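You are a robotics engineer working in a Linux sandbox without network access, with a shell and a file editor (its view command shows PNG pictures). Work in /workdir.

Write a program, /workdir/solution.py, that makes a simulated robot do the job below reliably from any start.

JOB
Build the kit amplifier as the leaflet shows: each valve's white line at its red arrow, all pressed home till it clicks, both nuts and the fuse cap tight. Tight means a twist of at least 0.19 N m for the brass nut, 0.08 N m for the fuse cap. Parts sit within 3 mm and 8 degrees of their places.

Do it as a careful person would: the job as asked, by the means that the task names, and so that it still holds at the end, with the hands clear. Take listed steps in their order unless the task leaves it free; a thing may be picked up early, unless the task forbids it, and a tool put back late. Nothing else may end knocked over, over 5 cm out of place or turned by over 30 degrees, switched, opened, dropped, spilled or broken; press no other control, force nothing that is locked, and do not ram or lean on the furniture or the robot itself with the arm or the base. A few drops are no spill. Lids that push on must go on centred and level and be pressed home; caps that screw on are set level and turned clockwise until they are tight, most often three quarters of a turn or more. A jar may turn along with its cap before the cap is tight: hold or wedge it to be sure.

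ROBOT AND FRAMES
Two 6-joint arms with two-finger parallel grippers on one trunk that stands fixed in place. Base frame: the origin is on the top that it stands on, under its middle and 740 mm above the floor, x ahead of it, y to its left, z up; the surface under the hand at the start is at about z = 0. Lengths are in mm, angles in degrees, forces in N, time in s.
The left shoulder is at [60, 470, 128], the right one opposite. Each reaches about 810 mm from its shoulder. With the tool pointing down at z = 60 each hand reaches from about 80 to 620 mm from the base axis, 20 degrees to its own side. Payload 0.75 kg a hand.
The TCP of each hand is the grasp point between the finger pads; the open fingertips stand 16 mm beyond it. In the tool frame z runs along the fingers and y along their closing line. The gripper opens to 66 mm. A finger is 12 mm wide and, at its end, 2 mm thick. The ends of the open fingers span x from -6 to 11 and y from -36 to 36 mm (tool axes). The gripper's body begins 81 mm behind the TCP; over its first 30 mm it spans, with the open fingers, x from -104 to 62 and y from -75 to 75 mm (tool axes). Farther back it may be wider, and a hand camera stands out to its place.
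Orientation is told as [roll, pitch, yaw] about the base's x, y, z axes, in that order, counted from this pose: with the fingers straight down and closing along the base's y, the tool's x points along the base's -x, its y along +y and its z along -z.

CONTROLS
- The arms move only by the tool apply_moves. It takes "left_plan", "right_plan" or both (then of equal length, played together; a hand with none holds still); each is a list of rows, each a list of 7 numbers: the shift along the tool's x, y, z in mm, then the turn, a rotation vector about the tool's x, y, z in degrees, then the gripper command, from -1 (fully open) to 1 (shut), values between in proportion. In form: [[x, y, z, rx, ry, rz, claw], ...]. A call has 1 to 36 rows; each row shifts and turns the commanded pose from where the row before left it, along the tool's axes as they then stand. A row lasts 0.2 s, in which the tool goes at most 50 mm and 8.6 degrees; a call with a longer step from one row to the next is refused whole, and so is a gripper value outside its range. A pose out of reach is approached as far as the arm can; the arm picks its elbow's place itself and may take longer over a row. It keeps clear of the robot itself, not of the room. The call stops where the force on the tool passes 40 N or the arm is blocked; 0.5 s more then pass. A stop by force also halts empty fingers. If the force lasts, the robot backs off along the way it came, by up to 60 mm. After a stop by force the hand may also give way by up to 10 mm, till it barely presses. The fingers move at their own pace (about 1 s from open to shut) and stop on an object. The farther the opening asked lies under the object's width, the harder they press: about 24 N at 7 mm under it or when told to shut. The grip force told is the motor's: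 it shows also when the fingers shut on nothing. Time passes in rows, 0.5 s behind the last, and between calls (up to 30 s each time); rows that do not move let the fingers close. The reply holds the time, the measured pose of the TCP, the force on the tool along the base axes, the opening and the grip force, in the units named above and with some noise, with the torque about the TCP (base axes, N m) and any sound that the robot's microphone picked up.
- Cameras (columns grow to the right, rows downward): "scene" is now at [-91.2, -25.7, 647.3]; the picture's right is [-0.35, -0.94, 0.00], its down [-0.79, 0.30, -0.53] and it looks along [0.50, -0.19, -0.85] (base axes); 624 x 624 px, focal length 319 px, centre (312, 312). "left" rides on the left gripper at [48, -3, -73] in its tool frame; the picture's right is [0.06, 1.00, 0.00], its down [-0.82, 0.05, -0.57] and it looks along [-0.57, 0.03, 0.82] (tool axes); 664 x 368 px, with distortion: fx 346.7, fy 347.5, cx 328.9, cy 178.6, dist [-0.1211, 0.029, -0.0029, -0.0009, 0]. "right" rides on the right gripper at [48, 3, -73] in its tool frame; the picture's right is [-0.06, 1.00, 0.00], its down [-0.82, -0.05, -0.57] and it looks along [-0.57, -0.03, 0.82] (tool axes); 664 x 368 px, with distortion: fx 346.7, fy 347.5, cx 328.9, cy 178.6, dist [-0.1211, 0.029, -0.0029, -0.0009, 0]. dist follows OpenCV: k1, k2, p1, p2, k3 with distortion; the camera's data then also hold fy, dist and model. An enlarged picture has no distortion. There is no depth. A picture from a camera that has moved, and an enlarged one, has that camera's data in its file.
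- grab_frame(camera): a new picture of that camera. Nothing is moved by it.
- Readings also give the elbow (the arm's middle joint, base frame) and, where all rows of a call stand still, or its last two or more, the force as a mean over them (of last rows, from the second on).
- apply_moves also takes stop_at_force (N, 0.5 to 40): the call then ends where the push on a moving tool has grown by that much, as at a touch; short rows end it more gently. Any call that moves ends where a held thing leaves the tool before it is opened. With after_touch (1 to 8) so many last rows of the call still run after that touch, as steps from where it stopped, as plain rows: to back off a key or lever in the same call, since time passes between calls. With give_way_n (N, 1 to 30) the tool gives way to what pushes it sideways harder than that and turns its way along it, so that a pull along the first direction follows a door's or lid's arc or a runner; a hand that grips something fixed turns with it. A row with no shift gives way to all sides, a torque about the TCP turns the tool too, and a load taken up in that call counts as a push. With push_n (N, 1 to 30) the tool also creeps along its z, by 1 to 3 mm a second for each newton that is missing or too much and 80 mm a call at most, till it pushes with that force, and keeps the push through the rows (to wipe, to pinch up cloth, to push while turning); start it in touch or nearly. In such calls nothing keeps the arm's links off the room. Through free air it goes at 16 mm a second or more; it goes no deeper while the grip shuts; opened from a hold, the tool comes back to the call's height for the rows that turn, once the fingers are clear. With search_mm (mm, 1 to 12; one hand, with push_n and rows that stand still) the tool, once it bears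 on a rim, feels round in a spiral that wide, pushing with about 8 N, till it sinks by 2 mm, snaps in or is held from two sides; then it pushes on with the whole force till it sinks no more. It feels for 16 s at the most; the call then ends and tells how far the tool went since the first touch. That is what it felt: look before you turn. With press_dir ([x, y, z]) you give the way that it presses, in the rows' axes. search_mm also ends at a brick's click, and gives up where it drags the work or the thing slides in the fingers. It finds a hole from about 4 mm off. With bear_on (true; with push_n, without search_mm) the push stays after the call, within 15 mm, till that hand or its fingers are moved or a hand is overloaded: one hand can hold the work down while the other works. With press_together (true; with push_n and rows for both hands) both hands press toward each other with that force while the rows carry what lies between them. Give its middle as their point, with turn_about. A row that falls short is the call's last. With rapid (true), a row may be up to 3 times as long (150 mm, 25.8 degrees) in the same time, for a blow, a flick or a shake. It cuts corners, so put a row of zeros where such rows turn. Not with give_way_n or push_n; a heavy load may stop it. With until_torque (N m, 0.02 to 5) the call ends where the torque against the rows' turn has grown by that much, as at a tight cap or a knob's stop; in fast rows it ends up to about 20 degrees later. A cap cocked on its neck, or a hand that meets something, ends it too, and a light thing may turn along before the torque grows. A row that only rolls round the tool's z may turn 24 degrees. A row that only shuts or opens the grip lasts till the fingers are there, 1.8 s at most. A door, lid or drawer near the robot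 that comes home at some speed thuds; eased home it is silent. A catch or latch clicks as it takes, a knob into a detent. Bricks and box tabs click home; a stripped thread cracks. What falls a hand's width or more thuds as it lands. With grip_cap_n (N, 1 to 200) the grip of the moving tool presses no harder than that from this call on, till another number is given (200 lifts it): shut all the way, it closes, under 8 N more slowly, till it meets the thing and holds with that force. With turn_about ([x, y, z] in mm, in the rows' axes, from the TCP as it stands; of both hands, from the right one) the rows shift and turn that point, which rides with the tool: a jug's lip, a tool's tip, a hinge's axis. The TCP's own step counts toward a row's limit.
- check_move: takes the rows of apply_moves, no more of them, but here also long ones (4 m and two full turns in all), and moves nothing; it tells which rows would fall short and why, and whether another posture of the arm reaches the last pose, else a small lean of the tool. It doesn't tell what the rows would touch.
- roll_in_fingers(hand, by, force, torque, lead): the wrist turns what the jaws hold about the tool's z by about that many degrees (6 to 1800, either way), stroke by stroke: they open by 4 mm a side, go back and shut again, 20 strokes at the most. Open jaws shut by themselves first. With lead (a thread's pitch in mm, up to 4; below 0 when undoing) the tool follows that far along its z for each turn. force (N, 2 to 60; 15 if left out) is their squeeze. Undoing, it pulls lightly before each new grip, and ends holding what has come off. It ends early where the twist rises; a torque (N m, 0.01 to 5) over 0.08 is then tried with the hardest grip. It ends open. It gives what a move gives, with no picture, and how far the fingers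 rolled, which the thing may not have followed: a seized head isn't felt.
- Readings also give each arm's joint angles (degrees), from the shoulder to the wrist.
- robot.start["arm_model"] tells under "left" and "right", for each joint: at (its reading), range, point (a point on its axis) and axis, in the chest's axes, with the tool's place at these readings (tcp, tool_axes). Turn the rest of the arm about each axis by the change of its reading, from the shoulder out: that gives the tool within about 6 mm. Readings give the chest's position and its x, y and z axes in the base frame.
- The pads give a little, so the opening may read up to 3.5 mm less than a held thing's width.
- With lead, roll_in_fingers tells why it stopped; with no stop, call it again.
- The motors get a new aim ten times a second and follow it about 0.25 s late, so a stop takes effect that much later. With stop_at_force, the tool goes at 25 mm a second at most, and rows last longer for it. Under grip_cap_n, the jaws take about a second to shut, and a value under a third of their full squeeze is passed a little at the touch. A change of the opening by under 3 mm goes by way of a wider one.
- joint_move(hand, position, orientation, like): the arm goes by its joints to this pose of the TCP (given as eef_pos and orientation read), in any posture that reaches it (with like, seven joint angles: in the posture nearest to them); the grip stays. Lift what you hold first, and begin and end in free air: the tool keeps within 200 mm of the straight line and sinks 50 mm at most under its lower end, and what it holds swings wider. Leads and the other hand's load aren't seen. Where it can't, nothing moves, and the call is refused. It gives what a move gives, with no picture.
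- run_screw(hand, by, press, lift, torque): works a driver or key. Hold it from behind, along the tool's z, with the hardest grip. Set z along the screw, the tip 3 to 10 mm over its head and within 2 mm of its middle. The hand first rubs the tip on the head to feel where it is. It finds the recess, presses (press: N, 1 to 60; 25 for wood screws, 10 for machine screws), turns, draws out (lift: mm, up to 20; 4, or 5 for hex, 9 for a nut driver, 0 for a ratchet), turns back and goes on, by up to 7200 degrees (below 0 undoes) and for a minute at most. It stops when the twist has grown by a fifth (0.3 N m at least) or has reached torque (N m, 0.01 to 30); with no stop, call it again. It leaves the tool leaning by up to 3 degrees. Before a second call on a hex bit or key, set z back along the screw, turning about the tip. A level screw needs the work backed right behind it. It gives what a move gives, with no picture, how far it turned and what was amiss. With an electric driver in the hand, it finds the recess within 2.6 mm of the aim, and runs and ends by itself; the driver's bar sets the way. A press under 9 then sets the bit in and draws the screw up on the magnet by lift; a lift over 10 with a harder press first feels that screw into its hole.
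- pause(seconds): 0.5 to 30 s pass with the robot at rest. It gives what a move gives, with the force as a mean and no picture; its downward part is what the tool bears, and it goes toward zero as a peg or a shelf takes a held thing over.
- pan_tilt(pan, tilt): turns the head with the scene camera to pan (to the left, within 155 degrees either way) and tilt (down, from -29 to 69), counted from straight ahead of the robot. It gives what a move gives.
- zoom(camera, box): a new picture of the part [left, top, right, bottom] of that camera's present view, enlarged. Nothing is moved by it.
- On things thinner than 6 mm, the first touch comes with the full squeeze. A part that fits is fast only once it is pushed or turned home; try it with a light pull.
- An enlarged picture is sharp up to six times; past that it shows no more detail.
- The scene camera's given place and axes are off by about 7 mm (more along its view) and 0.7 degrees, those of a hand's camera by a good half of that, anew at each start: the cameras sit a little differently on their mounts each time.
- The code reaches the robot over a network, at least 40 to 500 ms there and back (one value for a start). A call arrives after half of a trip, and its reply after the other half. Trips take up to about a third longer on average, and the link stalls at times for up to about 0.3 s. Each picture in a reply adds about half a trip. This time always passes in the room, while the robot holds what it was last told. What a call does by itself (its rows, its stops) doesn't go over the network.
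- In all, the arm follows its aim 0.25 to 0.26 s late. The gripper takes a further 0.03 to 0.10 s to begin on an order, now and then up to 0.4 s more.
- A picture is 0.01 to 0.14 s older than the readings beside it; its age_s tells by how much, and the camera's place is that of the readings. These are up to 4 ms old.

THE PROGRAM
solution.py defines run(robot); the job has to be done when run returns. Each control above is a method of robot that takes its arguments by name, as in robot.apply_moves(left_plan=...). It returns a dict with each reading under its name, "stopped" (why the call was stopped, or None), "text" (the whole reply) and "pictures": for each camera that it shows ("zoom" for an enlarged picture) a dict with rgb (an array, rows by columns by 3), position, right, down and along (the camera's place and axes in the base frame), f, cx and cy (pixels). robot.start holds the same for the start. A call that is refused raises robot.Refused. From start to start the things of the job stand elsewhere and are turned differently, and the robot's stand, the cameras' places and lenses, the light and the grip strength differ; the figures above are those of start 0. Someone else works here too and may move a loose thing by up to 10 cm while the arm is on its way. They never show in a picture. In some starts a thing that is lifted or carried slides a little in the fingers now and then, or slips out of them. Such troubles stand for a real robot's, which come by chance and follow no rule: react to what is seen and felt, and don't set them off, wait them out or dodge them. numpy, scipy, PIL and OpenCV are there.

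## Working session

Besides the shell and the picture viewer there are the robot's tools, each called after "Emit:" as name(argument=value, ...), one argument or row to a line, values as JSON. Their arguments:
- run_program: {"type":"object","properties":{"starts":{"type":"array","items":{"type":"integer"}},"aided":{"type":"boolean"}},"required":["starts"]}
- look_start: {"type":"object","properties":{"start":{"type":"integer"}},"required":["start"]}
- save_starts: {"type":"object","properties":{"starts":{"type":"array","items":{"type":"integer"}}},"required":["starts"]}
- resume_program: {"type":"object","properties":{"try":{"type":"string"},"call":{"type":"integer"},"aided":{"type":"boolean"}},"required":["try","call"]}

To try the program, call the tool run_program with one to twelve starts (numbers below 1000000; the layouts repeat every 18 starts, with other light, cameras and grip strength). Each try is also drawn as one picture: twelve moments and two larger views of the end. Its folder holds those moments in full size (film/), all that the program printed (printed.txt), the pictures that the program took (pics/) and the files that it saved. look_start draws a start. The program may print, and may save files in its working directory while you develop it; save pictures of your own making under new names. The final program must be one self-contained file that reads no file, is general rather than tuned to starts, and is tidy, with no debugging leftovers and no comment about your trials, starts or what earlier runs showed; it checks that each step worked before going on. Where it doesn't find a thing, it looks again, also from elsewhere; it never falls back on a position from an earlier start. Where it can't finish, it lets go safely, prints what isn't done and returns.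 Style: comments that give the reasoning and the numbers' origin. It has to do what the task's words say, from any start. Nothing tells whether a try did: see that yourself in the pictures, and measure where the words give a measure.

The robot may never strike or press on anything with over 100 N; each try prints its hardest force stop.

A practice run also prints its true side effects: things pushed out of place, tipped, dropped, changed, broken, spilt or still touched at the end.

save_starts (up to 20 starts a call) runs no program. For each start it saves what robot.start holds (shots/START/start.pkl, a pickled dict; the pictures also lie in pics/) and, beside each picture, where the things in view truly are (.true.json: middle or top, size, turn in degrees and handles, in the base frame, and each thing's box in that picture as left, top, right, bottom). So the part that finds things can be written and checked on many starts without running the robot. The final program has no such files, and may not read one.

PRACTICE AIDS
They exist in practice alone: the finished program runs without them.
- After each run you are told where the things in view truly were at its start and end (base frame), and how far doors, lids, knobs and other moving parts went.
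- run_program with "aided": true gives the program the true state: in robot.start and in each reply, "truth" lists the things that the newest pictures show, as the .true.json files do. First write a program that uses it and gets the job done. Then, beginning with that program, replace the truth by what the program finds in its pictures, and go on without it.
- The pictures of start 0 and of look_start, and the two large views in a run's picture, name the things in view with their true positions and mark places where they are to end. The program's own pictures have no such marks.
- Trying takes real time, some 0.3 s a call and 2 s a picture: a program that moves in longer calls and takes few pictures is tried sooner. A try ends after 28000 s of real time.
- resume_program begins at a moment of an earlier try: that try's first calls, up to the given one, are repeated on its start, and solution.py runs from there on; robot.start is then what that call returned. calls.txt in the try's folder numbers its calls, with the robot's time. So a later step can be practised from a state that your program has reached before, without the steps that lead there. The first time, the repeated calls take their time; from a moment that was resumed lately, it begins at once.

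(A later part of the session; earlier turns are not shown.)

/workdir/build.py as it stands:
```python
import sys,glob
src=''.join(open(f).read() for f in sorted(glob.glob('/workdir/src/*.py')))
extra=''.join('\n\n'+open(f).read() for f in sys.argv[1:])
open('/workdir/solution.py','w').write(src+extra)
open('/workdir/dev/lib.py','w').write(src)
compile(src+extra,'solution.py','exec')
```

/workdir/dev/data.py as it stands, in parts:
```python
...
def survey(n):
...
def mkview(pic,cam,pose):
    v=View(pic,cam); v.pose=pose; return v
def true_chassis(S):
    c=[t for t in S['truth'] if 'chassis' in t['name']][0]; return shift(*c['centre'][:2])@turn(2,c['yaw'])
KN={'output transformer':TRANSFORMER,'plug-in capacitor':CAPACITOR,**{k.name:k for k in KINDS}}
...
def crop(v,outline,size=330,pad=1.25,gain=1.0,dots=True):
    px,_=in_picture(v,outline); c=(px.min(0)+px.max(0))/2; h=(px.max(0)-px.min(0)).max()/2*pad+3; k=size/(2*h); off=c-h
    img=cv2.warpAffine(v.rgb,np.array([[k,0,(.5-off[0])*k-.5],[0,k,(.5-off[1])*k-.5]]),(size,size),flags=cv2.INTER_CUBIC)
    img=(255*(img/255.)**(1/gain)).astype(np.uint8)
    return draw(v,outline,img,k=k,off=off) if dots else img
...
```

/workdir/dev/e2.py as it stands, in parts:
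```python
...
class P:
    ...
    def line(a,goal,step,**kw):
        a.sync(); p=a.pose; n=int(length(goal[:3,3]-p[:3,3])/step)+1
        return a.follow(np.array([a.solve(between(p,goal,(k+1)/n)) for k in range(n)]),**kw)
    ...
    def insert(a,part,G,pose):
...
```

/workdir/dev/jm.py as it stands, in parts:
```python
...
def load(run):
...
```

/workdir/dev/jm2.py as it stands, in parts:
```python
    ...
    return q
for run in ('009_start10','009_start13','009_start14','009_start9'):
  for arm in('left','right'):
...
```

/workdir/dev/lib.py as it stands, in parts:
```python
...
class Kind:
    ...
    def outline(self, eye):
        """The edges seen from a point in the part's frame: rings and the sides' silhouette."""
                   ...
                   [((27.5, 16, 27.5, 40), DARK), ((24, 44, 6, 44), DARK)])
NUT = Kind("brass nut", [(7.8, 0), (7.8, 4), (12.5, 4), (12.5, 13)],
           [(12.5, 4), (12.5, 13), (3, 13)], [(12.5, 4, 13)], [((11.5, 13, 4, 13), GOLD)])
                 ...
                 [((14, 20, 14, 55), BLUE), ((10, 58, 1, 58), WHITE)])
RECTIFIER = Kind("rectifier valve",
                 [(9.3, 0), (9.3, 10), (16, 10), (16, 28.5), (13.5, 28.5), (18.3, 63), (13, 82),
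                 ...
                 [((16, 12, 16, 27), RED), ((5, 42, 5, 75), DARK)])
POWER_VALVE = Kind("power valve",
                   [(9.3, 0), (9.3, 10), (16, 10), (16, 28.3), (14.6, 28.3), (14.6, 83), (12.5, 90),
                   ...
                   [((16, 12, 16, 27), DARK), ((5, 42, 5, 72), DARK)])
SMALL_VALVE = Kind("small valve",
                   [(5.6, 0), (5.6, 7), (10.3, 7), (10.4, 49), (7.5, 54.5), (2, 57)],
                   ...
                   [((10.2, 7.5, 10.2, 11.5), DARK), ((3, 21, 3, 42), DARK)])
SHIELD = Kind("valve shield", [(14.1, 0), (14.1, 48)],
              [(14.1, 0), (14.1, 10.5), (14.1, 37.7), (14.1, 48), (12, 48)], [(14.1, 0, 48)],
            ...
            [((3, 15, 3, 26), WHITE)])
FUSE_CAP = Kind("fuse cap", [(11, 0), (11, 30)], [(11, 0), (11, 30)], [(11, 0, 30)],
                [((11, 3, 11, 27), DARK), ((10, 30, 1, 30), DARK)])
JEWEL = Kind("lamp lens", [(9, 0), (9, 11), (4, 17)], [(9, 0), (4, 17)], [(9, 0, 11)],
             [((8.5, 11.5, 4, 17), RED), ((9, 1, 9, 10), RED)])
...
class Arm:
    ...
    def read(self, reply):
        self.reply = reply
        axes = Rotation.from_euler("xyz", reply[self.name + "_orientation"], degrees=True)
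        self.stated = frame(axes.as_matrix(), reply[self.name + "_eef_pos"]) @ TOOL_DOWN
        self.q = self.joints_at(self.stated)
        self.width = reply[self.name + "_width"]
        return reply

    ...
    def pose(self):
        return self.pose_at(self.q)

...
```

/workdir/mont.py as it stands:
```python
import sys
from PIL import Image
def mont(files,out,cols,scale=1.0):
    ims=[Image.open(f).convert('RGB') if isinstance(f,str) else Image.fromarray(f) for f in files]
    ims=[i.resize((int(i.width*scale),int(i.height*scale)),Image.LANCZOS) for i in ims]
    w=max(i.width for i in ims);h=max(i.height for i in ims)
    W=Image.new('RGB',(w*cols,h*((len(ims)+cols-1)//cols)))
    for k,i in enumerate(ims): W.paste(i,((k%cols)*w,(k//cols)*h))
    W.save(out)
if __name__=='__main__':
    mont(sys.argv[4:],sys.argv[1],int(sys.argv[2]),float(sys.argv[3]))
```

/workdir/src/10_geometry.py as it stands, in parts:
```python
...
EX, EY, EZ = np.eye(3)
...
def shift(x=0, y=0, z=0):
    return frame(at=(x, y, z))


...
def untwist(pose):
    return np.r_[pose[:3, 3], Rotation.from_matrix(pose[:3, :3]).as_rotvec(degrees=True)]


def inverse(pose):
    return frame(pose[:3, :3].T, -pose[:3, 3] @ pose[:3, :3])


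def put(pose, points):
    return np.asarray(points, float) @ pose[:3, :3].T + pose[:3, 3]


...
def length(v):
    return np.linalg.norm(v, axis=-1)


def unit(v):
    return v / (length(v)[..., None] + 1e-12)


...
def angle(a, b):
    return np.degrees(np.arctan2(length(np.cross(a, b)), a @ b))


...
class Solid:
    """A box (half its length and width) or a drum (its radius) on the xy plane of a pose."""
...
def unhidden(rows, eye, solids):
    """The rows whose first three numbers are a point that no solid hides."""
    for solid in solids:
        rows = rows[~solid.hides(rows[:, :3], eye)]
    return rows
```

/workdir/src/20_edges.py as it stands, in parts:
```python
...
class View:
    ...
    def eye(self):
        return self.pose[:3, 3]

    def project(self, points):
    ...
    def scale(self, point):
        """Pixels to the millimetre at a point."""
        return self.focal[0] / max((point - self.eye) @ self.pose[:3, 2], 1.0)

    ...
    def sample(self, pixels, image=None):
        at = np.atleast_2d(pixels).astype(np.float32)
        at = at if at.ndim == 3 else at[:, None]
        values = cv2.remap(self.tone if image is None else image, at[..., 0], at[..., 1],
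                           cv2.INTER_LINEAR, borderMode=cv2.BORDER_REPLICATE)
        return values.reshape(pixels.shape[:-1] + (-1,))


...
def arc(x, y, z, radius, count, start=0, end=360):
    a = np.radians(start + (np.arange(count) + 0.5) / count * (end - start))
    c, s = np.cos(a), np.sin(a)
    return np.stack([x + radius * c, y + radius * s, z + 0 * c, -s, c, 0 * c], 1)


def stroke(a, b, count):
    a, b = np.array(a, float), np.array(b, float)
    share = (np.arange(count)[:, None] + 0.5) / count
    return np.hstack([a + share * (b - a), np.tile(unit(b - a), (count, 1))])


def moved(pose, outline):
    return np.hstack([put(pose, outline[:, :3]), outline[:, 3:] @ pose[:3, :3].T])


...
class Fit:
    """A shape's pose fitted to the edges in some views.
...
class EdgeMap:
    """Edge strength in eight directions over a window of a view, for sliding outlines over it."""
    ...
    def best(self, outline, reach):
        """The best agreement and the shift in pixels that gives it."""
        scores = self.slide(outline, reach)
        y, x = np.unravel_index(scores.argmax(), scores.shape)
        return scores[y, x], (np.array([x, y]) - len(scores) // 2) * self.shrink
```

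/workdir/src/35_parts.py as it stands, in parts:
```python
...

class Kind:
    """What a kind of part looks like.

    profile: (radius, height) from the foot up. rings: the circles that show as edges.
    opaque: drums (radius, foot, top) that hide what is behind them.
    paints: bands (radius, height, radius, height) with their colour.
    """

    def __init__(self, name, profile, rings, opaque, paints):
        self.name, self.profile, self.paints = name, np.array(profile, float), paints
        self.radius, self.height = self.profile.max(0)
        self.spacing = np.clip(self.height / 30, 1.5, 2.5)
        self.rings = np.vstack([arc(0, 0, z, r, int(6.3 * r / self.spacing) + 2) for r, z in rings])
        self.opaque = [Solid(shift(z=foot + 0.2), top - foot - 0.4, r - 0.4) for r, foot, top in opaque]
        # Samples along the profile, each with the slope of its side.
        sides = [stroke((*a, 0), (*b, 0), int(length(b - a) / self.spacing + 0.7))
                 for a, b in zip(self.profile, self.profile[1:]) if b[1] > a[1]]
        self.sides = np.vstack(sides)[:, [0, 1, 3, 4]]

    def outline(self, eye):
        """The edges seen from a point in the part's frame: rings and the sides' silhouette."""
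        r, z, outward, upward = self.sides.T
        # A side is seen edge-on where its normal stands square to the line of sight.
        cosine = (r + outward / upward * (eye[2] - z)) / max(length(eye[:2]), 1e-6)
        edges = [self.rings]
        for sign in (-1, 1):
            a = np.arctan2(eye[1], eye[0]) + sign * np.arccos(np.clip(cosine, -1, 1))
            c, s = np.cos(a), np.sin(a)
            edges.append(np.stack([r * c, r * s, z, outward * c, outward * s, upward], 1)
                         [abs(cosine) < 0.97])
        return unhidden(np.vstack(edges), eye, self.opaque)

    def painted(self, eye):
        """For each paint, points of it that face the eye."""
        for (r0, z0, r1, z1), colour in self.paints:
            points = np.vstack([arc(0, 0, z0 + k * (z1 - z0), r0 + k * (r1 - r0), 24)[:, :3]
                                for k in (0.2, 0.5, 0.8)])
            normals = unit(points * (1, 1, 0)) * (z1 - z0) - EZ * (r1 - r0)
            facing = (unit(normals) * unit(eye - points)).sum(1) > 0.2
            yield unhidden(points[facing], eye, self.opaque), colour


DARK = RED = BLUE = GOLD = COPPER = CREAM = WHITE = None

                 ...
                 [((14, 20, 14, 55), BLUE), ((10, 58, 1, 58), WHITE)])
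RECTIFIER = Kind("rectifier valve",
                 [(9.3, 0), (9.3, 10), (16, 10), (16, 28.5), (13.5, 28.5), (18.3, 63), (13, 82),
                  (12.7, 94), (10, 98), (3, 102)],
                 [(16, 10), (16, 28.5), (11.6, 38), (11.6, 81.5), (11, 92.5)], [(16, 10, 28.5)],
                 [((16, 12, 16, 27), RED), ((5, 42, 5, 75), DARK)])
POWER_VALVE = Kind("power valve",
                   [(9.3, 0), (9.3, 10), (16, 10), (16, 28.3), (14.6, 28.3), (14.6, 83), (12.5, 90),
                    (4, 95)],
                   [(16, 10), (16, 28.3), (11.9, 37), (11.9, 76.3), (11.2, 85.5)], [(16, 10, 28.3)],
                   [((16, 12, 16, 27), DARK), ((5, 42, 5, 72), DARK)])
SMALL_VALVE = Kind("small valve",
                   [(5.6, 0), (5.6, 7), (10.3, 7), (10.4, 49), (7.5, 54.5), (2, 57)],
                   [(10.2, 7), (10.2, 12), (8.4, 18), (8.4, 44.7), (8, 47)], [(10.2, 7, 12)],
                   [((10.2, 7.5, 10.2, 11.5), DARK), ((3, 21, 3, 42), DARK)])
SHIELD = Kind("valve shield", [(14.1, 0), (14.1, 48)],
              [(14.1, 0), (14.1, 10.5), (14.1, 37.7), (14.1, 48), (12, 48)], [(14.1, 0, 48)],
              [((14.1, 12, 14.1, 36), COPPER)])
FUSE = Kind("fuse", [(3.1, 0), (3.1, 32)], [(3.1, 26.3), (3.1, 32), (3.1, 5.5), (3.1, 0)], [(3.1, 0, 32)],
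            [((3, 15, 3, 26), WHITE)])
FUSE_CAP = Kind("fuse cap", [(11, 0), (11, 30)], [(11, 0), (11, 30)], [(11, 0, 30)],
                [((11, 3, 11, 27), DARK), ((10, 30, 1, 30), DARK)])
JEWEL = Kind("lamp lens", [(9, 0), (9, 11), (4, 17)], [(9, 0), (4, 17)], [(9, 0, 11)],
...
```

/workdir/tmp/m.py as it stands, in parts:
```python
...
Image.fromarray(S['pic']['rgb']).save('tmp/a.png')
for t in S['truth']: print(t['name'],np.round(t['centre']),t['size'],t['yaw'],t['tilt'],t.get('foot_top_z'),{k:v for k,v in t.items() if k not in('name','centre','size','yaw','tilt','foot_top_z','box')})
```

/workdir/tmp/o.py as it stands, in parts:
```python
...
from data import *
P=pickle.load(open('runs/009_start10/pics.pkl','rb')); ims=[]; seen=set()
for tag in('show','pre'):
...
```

View /workdir/tmp/a.png

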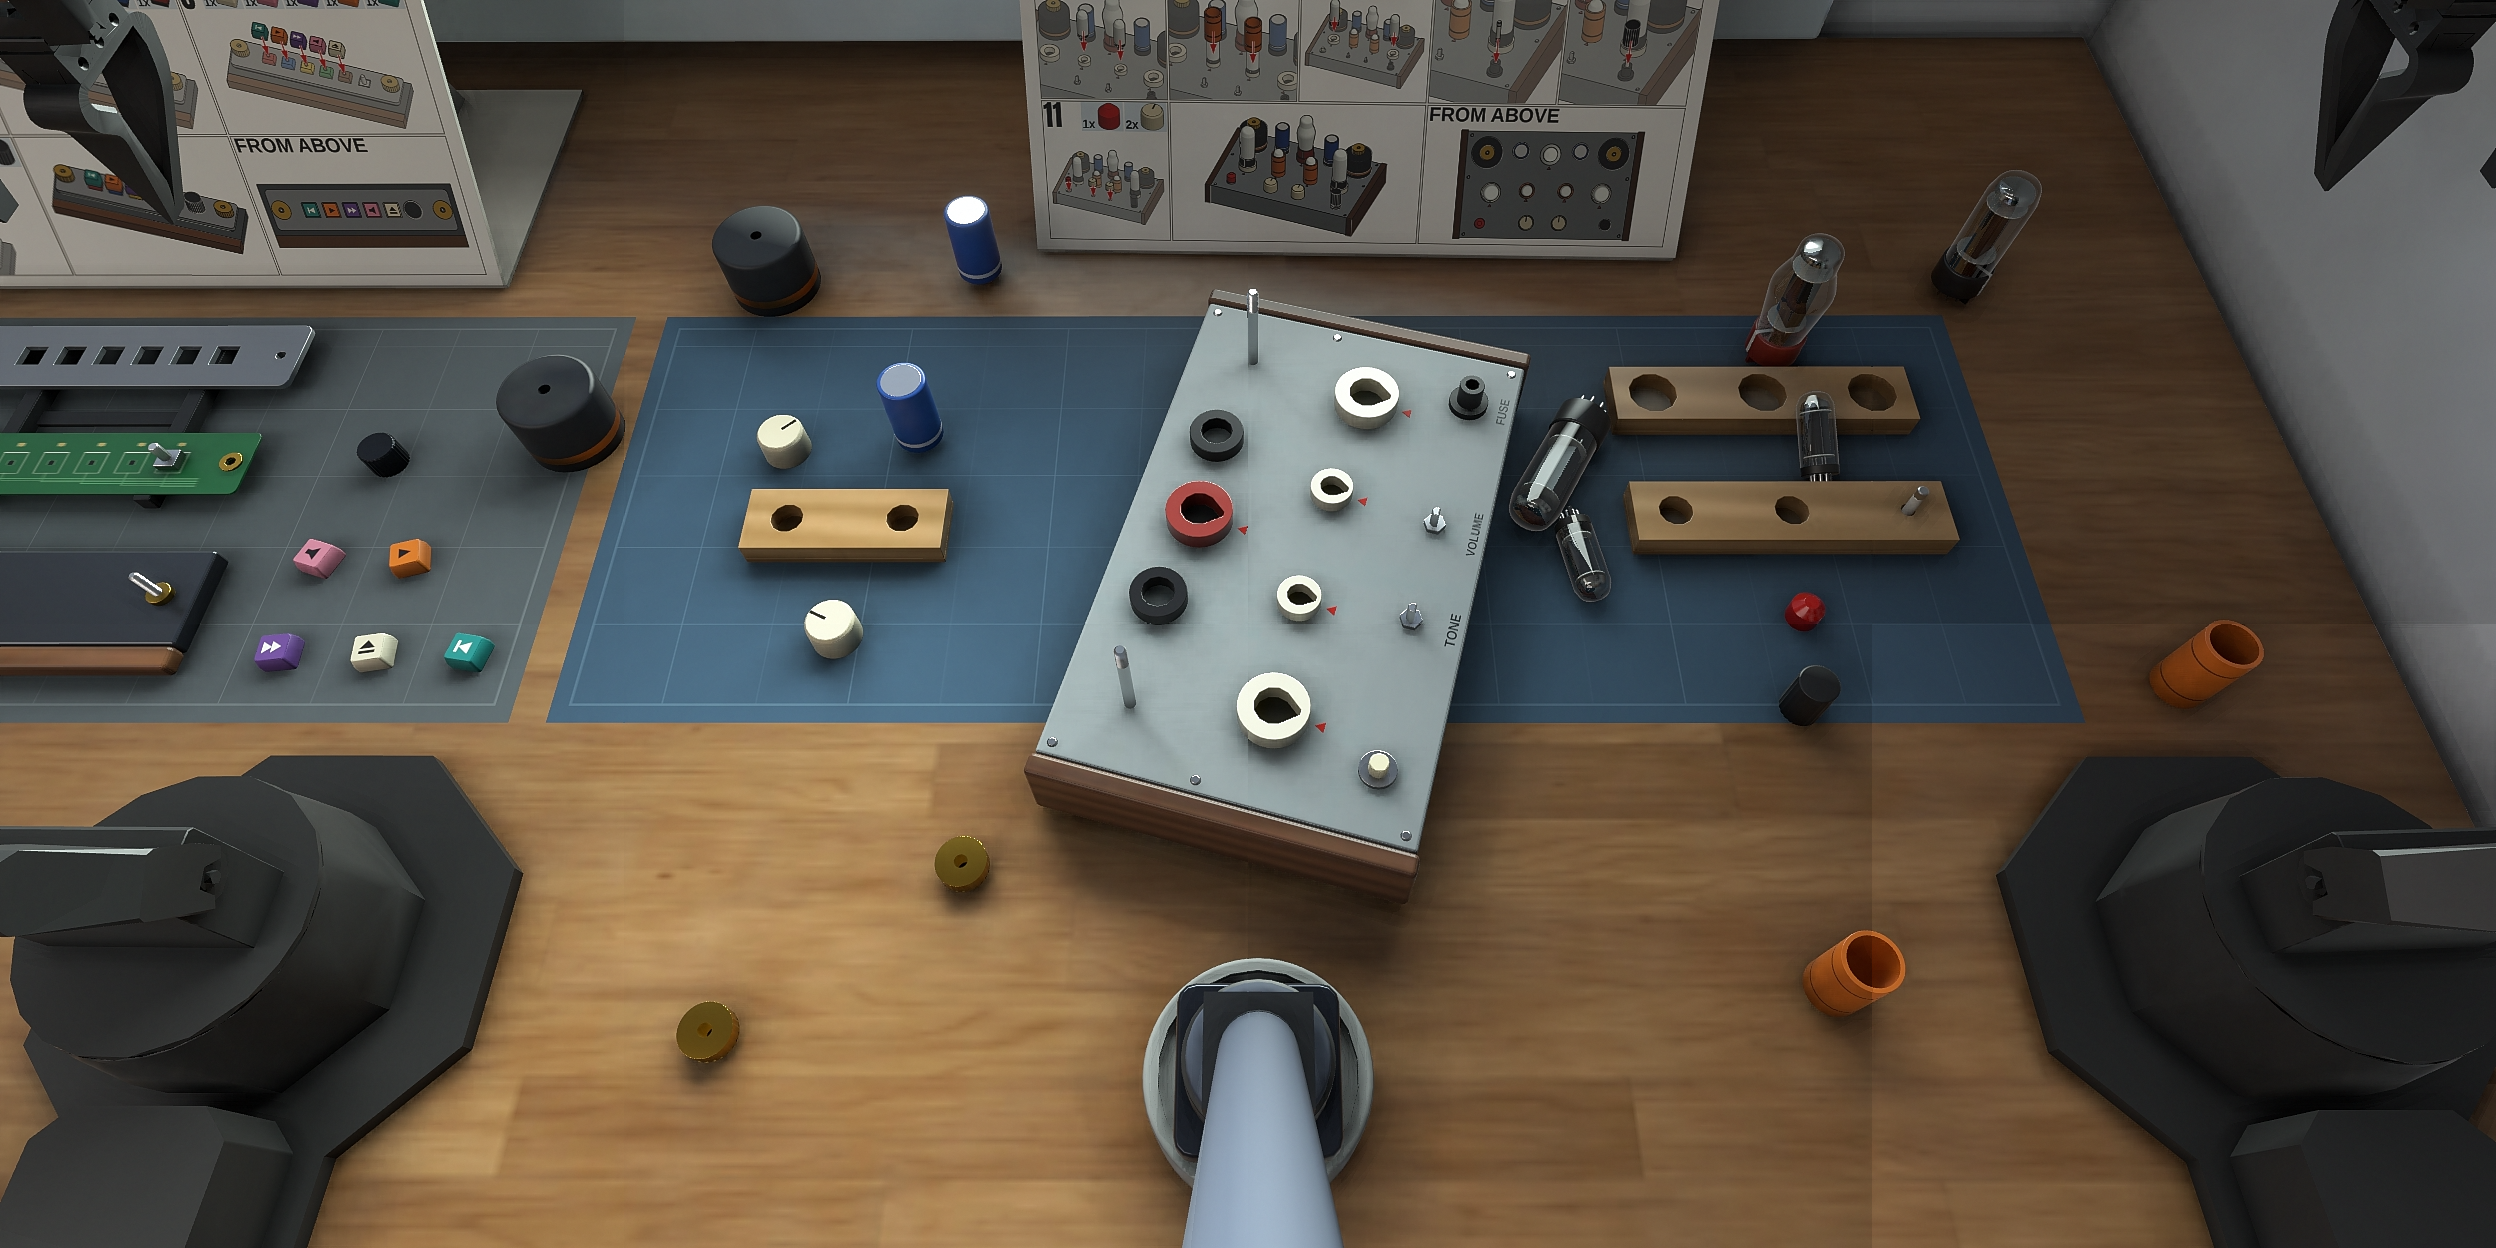

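```bash
cd /workdir && cat > tmp/k.py <<'E'
import sys; sys.path.insert(0,'dev')
from data import *
# enlarged crops of every kind in a few surveys
ims=[]
for n in (18,25,28,32):
    S=survey(n); v=mkview(S['pic'],'scene',S['pose']); seen=set()
    for t in S['truth']:
        if t['name'] in KN and t['name'] not in seen and t['tilt']<5:
            seen.add(t['name'])
    for name in ['brass nut','rectifier valve','power valve','small valve','valve shield','fuse','fuse cap','lamp lens']:
        T=[t for t in S['truth'] if t['name']==name and t['tilt']<5]
        if not T: ims.append(np.zeros((240,240,3),np.uint8)); continue
        t=T[0]; K=KN[name]; p=shift(*t['centre'][:2],t['foot_top_z'][0])
        ims.append(crop(v,moved(p,K.outline(put(inverse(p),v.eye))),240,1.4,1.3,False))
mont(ims,'tmp/a.png',8)
E
python3 tmp/k.py
```

```text
(no output)
```

View /workdir/tmp/a.png

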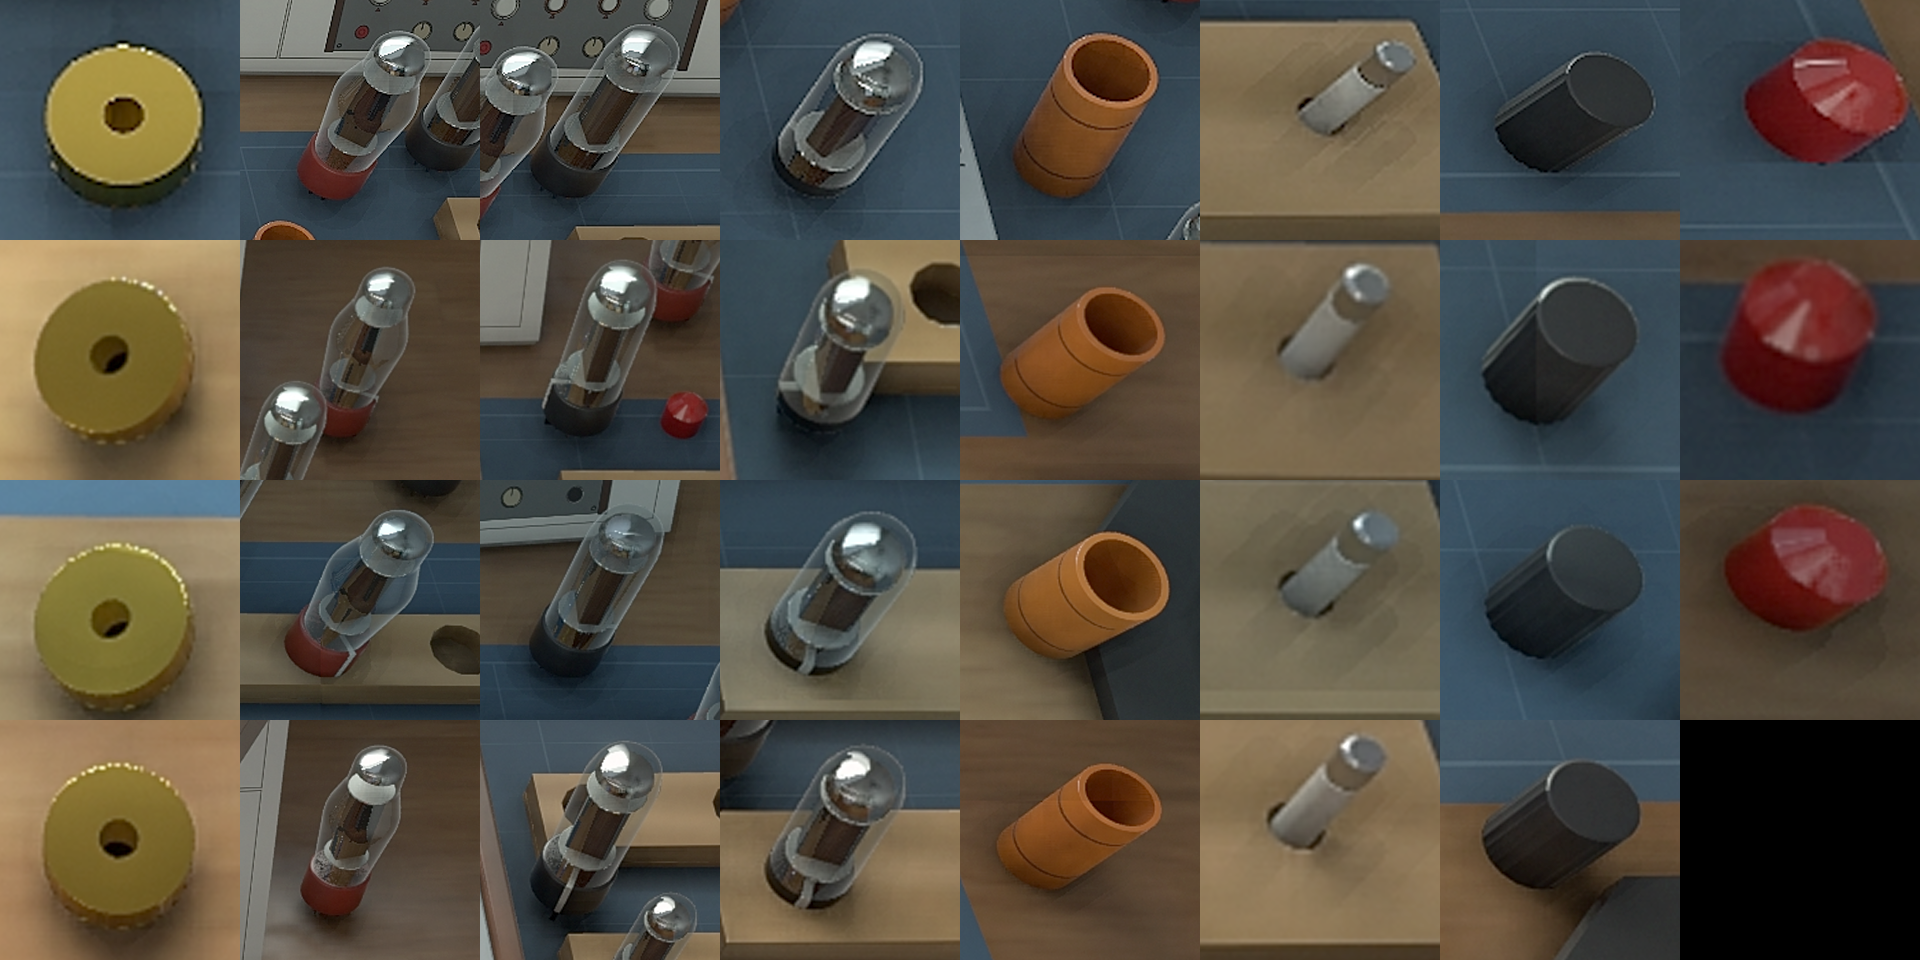

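```bash
cd /workdir && cat > tmp/k2.py <<'E'
import sys; sys.path.insert(0,'dev')
from data import *
ims=[]
for run in ('009_start10','009_start9'):
  P=pickle.load(open('runs/%s/pics.pkl'%run,'rb')); seen=set()
  for p in P:
    if p['tag']=='show' and 'valve' in p['note'][0] and 'shield' not in p['note'][0] and p['note'][0] not in seen:
        seen.add(p['note'][0]); K=KN[p['note'][0]]; v=mkview(p['p'],p['cam'],p['pose'])
        out=lambda v,q:K.outline(put(inverse(q),v.eye)); g=p['note'][1]
        em=EdgeMap(v,v.project(put(g,K.height/2*EZ)),330,2); sc,d=em.best(moved(g,out(v,g)),50); st=shift(*(v.pose[:3,:2]@d/v.scale(g[:3,3])))@g
        f=Fit([v],out,g,(8,8,6,4,4,.01),(8,6,4,3,2,2),st)
        e=put(inverse(f.pose),v.eye); s=unit(np.cross(EZ,e)); k=8 if K.height>60 else 13
        r,z=np.meshgrid(np.arange(-160,160)/k,(880-np.arange(900))/k)
        img=v.sample(v.project(put(f.pose,r[...,None]*s+z[...,None]*EZ)),v.rgb); img=(255*(img/255.)**.65).astype(np.uint8)
        for zz in range(0,110,5):
            y=int(880-zz*k); cv2.line(img,(0,y),(14 if zz%10 else 26,y),(0,255,0),1)
            if zz%10==0: cv2.putText(img,str(zz),(0,y-2),0,.45,(255,255,0))
        for rr in range(-20,21,5): cv2.line(img,(int(160+rr*k),0),(int(160+rr*k),14),(0,255,0),1)
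        print(K.name,f.support,angle(e-50*EZ,EZ)); ims.append(img)
mont(ims,'tmp/a.png',6)
E
python3 tmp/k2.py
```

```text
rectifier valve 0.5571942236958718 89.80383376713093
small valve 0.5355815424655492 93.23150473815426
power valve 0.3060126011570295 90.92283519061232
```

View /workdir/tmp/a.png

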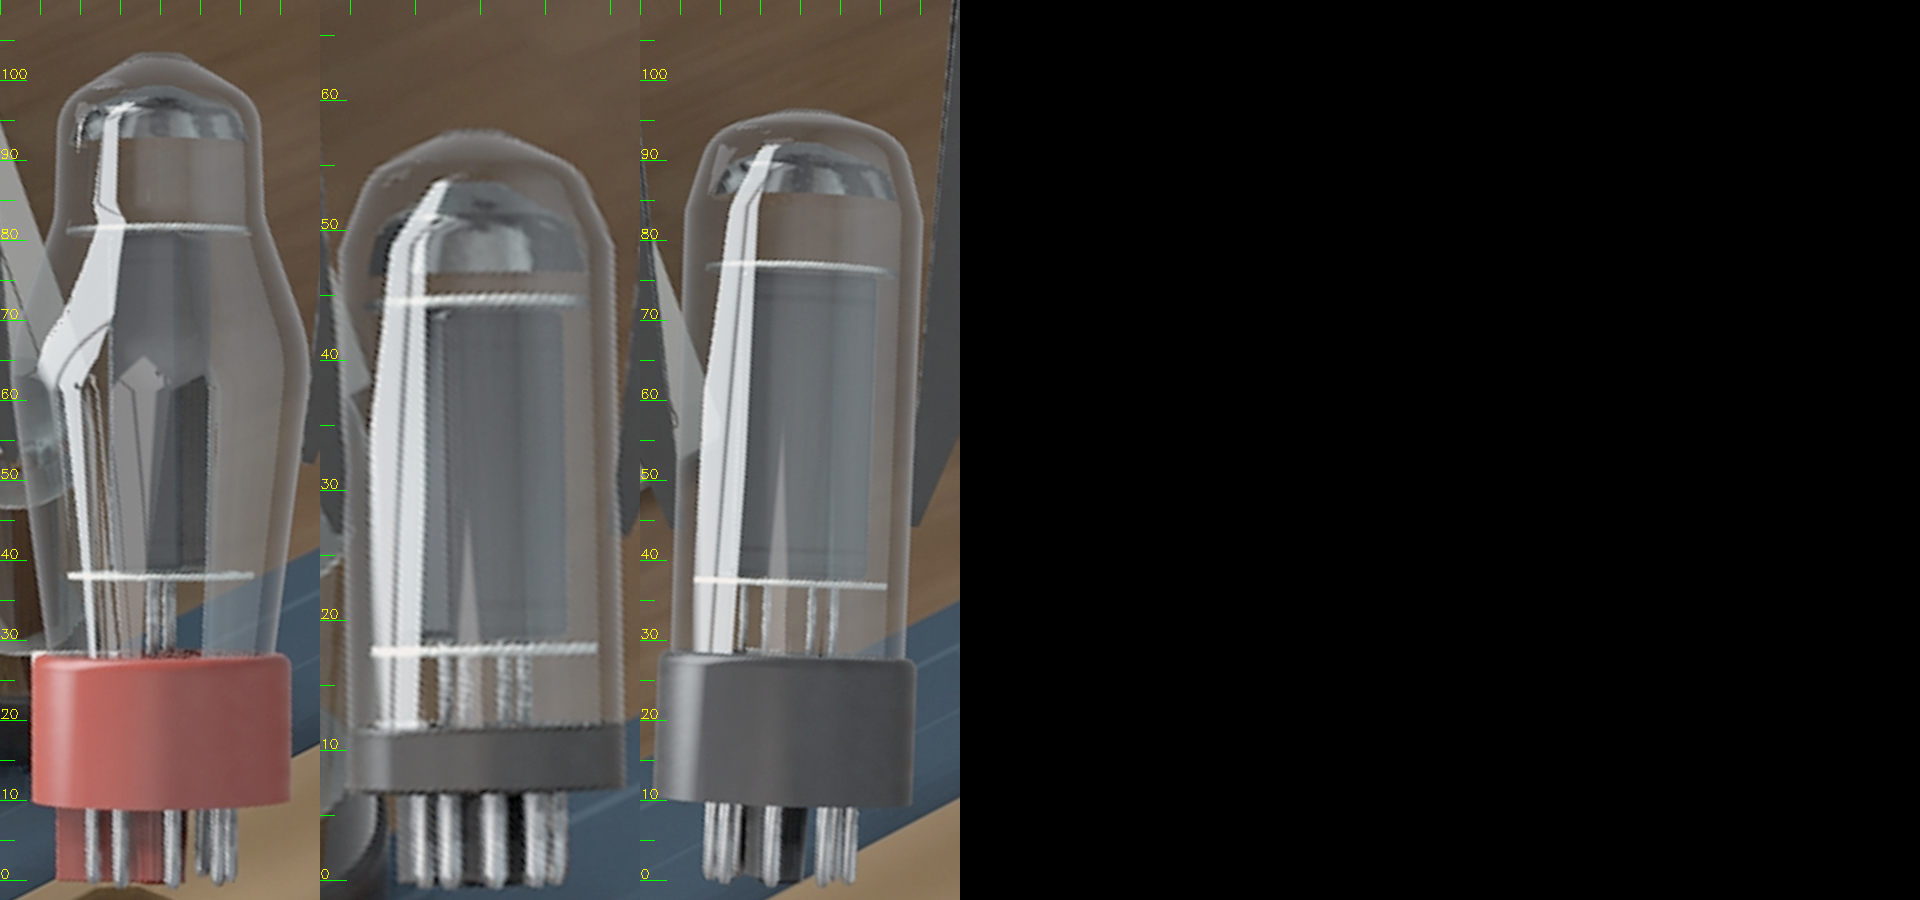

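```bash
cd /workdir && python3 - <<'E'
s=open('src/35_parts.py').read()
a=s.index('class Kind:'); b=s.index('DARK = RED')
s=s[:a]+'''class Kind:
    """What a kind of part looks like.

    profile: (radius, height) from the foot up. rings: the circles that show as edges.
    opaque: drums (radius, foot, top) that hide what is behind them.
    paints: bands (radius, height, radius, height) with their colour.
    dome: the profile of the mirror inside a valve's top.
    """

    def __init__(self, name, profile, rings, opaque, paints, dome=()):
        self.name, self.profile, self.paints = name, np.array(profile, float), paints
        self.radius, self.height = self.profile.max(0)
        self.middle = self.height / 2 * EZ
        spacing = np.clip(self.height / 30, 1.5, 2.5)
        self.opaque = [Solid(shift(z=foot + 0.2), top - foot - 0.4, r - 0.4)
                       for r, foot, top in opaque]
        self.rings = np.vstack([arc(0, 0, z, r, int(6.3 * r / spacing) + 2) for r, z in rings])
        sides, bends = [], []
        for line in filter(len, (profile, dome)):
            line = np.array([(0, line[0][1]), *line, (0, line[-1][1])], float)
            ways = unit(np.diff(line, axis=0))
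            sides += [stroke((*a, 0), (*b, 0), int(length(b - a) / spacing + 0.7))[:, [0, 1, 3, 4]]
                      for a, b in zip(line, line[1:]) if b[1] > a[1]]
            for (r, z), below, above in zip(line[1:], ways, ways[1:]):
                if (r, z) not in rings and below[0] * above[1] > below[1] * above[0]:
                    rows = arc(0, 0, z, r, int(6.3 * r / spacing) + 2)
                    normals = [way[1] * unit(rows[:, :3] * (1, 1, 0)) - way[0] * EZ
                               for way in (below, above)]
                    bends.append(np.hstack([rows, *normals]))
        self.sides, self.bends = np.vstack(sides), np.vstack(bends + [np.zeros((0, 12))])
        self.points = np.vstack([arc(0, 0, z, np.interp(z, *self.profile.T[::-1]), 12)[:, :3]
                                 for z in np.linspace(0, self.height, int(self.height / 7) + 2)])

    def outline(self, eye):
        """The edges seen from a point in the part's frame: its rings and its silhouette."""
        sight = eye - self.bends[:, :3]
        grazed = (sight * self.bends[:, 6:9]).sum(1) * (sight * self.bends[:, 9:]).sum(1) < 0
        edges = [self.rings, self.bends[grazed, :6]]
        # A side is seen edge-on where its normal stands square to the line of sight.
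        r, z, outward, upward = self.sides.T
        cosine = (r + outward / upward * (eye[2] - z)) / max(length(eye[:2]), 1e-6)
        for sign in (-1, 1):
            a = np.arctan2(eye[1], eye[0]) + sign * np.arccos(np.clip(cosine, -1, 1))
            c, s = np.cos(a), np.sin(a)
            edges.append(np.stack([r * c, r * s, z, outward * c, outward * s, upward], 1)
                         [abs(cosine) < 0.97])
        edges = np.vstack(edges)
        # Foreshortened edges keep a fitting share of their samples, spread by the golden ratio.
        share = length(np.cross(edges[:, 3:], unit(eye - edges[:, :3])))
        return unhidden(edges[np.arange(len(edges)) * 0.618 % 1 < share], eye, self.opaque)

    def painted(self, eye):
        """For each paint, points of it that face the eye."""
        for (r0, z0, r1, z1), colour in self.paints:
            points = np.vstack([arc(0, 0, z0 + k * (z1 - z0), r0 + k * (r1 - r0), 24)[:, :3]
                                for k in (0.2, 0.5, 0.8)])
            normals = unit(points * (1, 1, 0)) * (z1 - z0) - EZ * (r1 - r0)
            facing = (unit(normals) * unit(eye - points)).sum(1) > 0.2
            yield unhidden(points[facing], eye, self.opaque), colour


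'''+s[b:]
a=s.index('RECTIFIER = Kind'); b=s.index('SHIELD = Kind')
s=s[:a]+'''RECTIFIER = Kind("rectifier valve",
                 [(9.3, 0), (9.3, 10), (16, 10), (16, 28.5), (13.5, 28.5), (18.3, 63), (13, 82),
                  (12.7, 94), (10, 98), (3, 102)],
                 [(16, 10), (16, 28.5), (11.6, 38), (11.6, 81.5), (11, 92.5)],
                 [(16, 10, 28.5), (6, 38, 81), (11.6, 81, 82), (11, 92.5, 95.5), (8, 95, 98)],
                 [((16, 12, 16, 27), RED), ((6.5, 42, 6.5, 75), DARK), ((10, 95, 3, 99), CHROME)],
                 [(11, 92.5), (9.8, 96), (3.5, 99)])
POWER_VALVE = Kind("power valve",
                   [(9.3, 0), (9.3, 10), (16, 10), (16, 28.3), (14.6, 28.3), (14.6, 83), (12.5, 90),
                    (4, 95)],
                   [(16, 10), (16, 28.3), (11.9, 37), (11.9, 76.3), (11.2, 85.5)],
                   [(16, 10, 28.3), (6, 37, 76), (11.9, 75.8, 76.8), (11.2, 85.5, 88), (8, 88, 91)],
                   [((16, 12, 16, 27), DARK), ((6.5, 42, 6.5, 72), DARK), ((10, 88.5, 3, 92), CHROME)],
                   [(11.2, 85.5), (9, 89.5), (3, 92)])
SMALL_VALVE = Kind("small valve",
                   [(5.6, 0), (5.6, 7), (10.3, 7), (10.4, 49), (7.5, 54.5), (2, 57)],
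                   [(10.3, 7), (10.2, 12), (8.4, 18), (8.4, 44.7), (8.2, 46.8)],
                   [(10.2, 7, 12), (4.5, 18, 44), (8.4, 44.2, 45.2), (8.2, 46.8, 50), (6, 50, 52.5)],
                   [((10.2, 7.5, 10.2, 11.5), DARK), ((5, 21, 5, 42), DARK), ((8, 50, 2, 54), CHROME)],
                   [(8.2, 46.8), (7.4, 50.5), (2, 53.7)])
'''+s[b:]
s=s.replace('DARK = RED = BLUE = GOLD = COPPER = CREAM = WHITE = None','DARK = RED = BLUE = GOLD = COPPER = CREAM = WHITE = CHROME = None')
open('src/35_parts.py','w').write(s)
E
python3 build.py && cat > tmp/k3.py <<'E'
import sys; sys.path.insert(0,'dev')
from data import *
from collections import defaultdict
ims=[]; st=defaultdict(list); off=defaultdict(list)
for n in range(18,36):
    S=survey(n); v=mkview(S['pic'],'scene',S['pose']); C=S['chassis']; T=S['chassis']@inverse(true_chassis(S))
    pl=np.median(v.sample(v.project(put(C,[(x,y,50) for x in(-70,0,70) for y in(-40,22)])),v.rgb),0).astype(float)
    for t in S['truth']:
        if t['name'] in KN and t['tilt']<5:
            K=KN[t['name']]; g=T@shift(*t['centre'][:2],t['foot_top_z'][0]); out=lambda v,q:K.outline(put(inverse(q),v.eye))
            f=Fit([v],out,g,(3,3,.01,.01,.01,.01),(5,4,3,2,2))
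            st[K.name].append((f.support,f.count,*untwist(inverse(g)@f.pose)[:2]))
            if n in(18,25,28,32) and not any(i[0]==(n,K.name) for i in ims): ims.append(((n,K.name),crop(v,moved(f.pose,out(v,f.pose)),220,1.2,1.3)))
            for i,(pts,_) in enumerate(K.painted(put(inverse(f.pose),v.eye))):
                if len(pts)>3 and f.support>.35:
                    c=np.median(v.sample(v.project(put(f.pose,pts)),v.rgb),0).astype(float); c=np.log((c+6)/(pl+6)); off[K.name,i].append((c[0]-c[1],c[2]-c[1],c.mean()))
    print(n,pl,end=' ')
np.set_printoptions(precision=2)
print()
for k,a in st.items(): a=np.array(a); print(k,len(a),'support',np.percentile(a[:,0],(0,10,50,100)),'n',np.median(a[:,1]),'off',a[:,2:].mean(0),a[:,2:].std(0))
for k,a in sorted(off.items()): a=np.array(a); print(k,len(a),'med',np.median(a,0),'lo',a.min(0),'hi',a.max(0))
ims.sort(key=lambda i:(i[0][1],i[0][0])); mont([i[1] for i in ims],'tmp/a.png',8)
E
python3 tmp/k3.py
```

```text
18 [131.  148.  150.5] 19 [142.5 158.5 168.5] 20 [138.5 151.5 155.5] 21 [113.5 132.5 141. ] 22 [135.5 148.5 154. ] 23 [155. 169. 171.] 24 [127. 137. 141.] 25 [156.  175.5 171.5] 26 [146.  169.  189.5] 27 [156.5 160.5 153. ] 28 [141.  168.5 176. ] 29 [115.  137.  154.5] 30 [138.  146.5 135.5] 31 [126.5 131.5 133.5] 32 [159. 170. 167.] 33 [195.  196.5 181. ] 34 [114.5 131.5 139.5] 35 [118.5 132.  137.5] 
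transformer 36 support [0.4  0.48 0.64 0.81] n 367.5 off [-0.1   1.18] [1.3  0.87]
fuse 18 support [0.18 0.19 0.43 0.57] n 68.0 off [-0.15 -1.12] [0.97 1.11]
brass nut 36 support [0.27 0.51 0.66 0.91] n 97.5 off [-1.15  0.86] [0.89 0.69]
capacitor 35 support [0.27 0.3  0.7  0.9 ] n 183.0 off [-0.06  0.57] [1.12 1.  ]
rectifier valve 13 support [0.28 0.35 0.59 0.63] n 189.0 off [ 0.86 -1.26] [0.79 0.66]
small valve 27 support [0.32 0.37 0.63 0.73] n 157.0 off [-0.24 -0.83] [0.63 0.48]
valve shield 36 support [0.24 0.29 0.81 0.98] n 218.0 off [ 0.17 -0.94] [1.19 0.99]
power valve 34 support [0.23 0.28 0.59 0.7 ] n 179.0 off [ 0.58 -1.34] [1.13 0.74]
fuse cap 18 support [0.09 0.43 0.59 0.81] n 92.0 off [-0.91 -1.65] [1.23 0.96]
pointer knob 36 support [0.29 0.54 0.81 0.92] n 119.5 off [0.95 1.81] [1.32 0.87]
lamp lens 15 support [0.2  0.27 0.86 0.94] n 61.0 off [ 0.45 -1.89] [1.32 1.48]
('brass nut', 0) 34 med [ 0.28 -1.   -0.57] lo [ 0.14 -1.06 -1.24] hi [ 0.34 -0.59  0.3 ]
('capacitor', 0) 29 med [-0.38  0.55 -1.17] lo [-0.63  0.3  -1.58] hi [ 0.15  0.65 -0.67]
('capacitor', 1) 29 med [0.04 0.03 0.21] lo [ 0.   -0.11 -0.48] hi [0.14 0.09 0.66]
('fuse', 0) 12 med [ 0.12 -0.1  -0.41] lo [ 0.1  -0.12 -0.8 ] hi [ 0.16 -0.08 -0.02]
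('fuse cap', 0) 17 med [ 0.12  0.02 -1.83] lo [-0.04 -0.21 -2.23] hi [ 0.26  0.08 -1.25]
('fuse cap', 1) 17 med [ 0.03  0.01 -1.39] lo [-0.   -0.   -1.65] hi [ 0.06  0.05 -1.08]
('lamp lens', 0) 10 med [ 1.27 -0.05 -1.01] lo [ 1.21 -0.11 -1.42] hi [ 1.62  0.01 -0.73]
('lamp lens', 1) 10 med [ 1.71  0.05 -1.8 ] lo [ 1.6  -0.38 -2.28] hi [ 1.82  0.22 -1.59]
('pointer knob', 0) 33 med [ 0.09 -0.13  0.3 ] lo [ 0.02 -0.16  0.07] hi [0.12 0.   0.48]
('power valve', 0) 28 med [ 0.18 -0.08 -2.07] lo [-0.19 -0.18 -2.59] hi [ 0.25  0.12 -0.6 ]
('power valve', 1) 28 med [ 0.34 -0.24 -1.69] lo [ 0.21 -0.42 -2.06] hi [ 0.43 -0.03 -1.36]
('power valve', 2) 28 med [ 0.02 -0.02 -0.66] lo [-0.01 -0.05 -1.21] hi [0.08 0.04 0.11]
('rectifier valve', 0) 11 med [ 1.04 -0.25 -1.64] lo [ 0.99 -0.35 -2.06] hi [ 1.1  -0.1  -1.32]
('rectifier valve', 1) 11 med [ 0.34 -0.22 -1.6 ] lo [ 0.28 -0.41 -1.9 ] hi [ 0.41 -0.06 -1.39]
('rectifier valve', 2) 11 med [ 0.03 -0.02 -0.58] lo [-0.02 -0.03 -0.95] hi [ 0.06  0.03 -0.24]
('small valve', 0) 25 med [ 0.25 -0.26 -2.02] lo [-0.25 -0.44 -2.63] hi [ 0.39  0.23 -1.05]
('small valve', 1) 25 med [ 0.27 -0.15 -1.5 ] lo [ 0.12 -0.34 -1.96] hi [ 0.41 -0.04 -1.18]
('small valve', 2) 25 med [ 0.02 -0.03 -0.62] lo [-0.03 -0.1  -1.  ] hi [ 0.13  0.03 -0.36]
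('transformer', 0) 36 med [ 0.02  0.02 -1.7 ] lo [-0.08 -0.22 -2.19] hi [ 0.27  0.11 -1.08]
('transformer', 1) 36 med [ 0.02  0.02 -0.87] lo [-0.02 -0.02 -1.36] hi [ 0.07  0.08 -0.31]
('valve shield', 0) 21 med [ 0.71 -0.84 -1.1 ] lo [ 0.63 -1.13 -1.63] hi [ 0.76 -0.62 -0.65]
```

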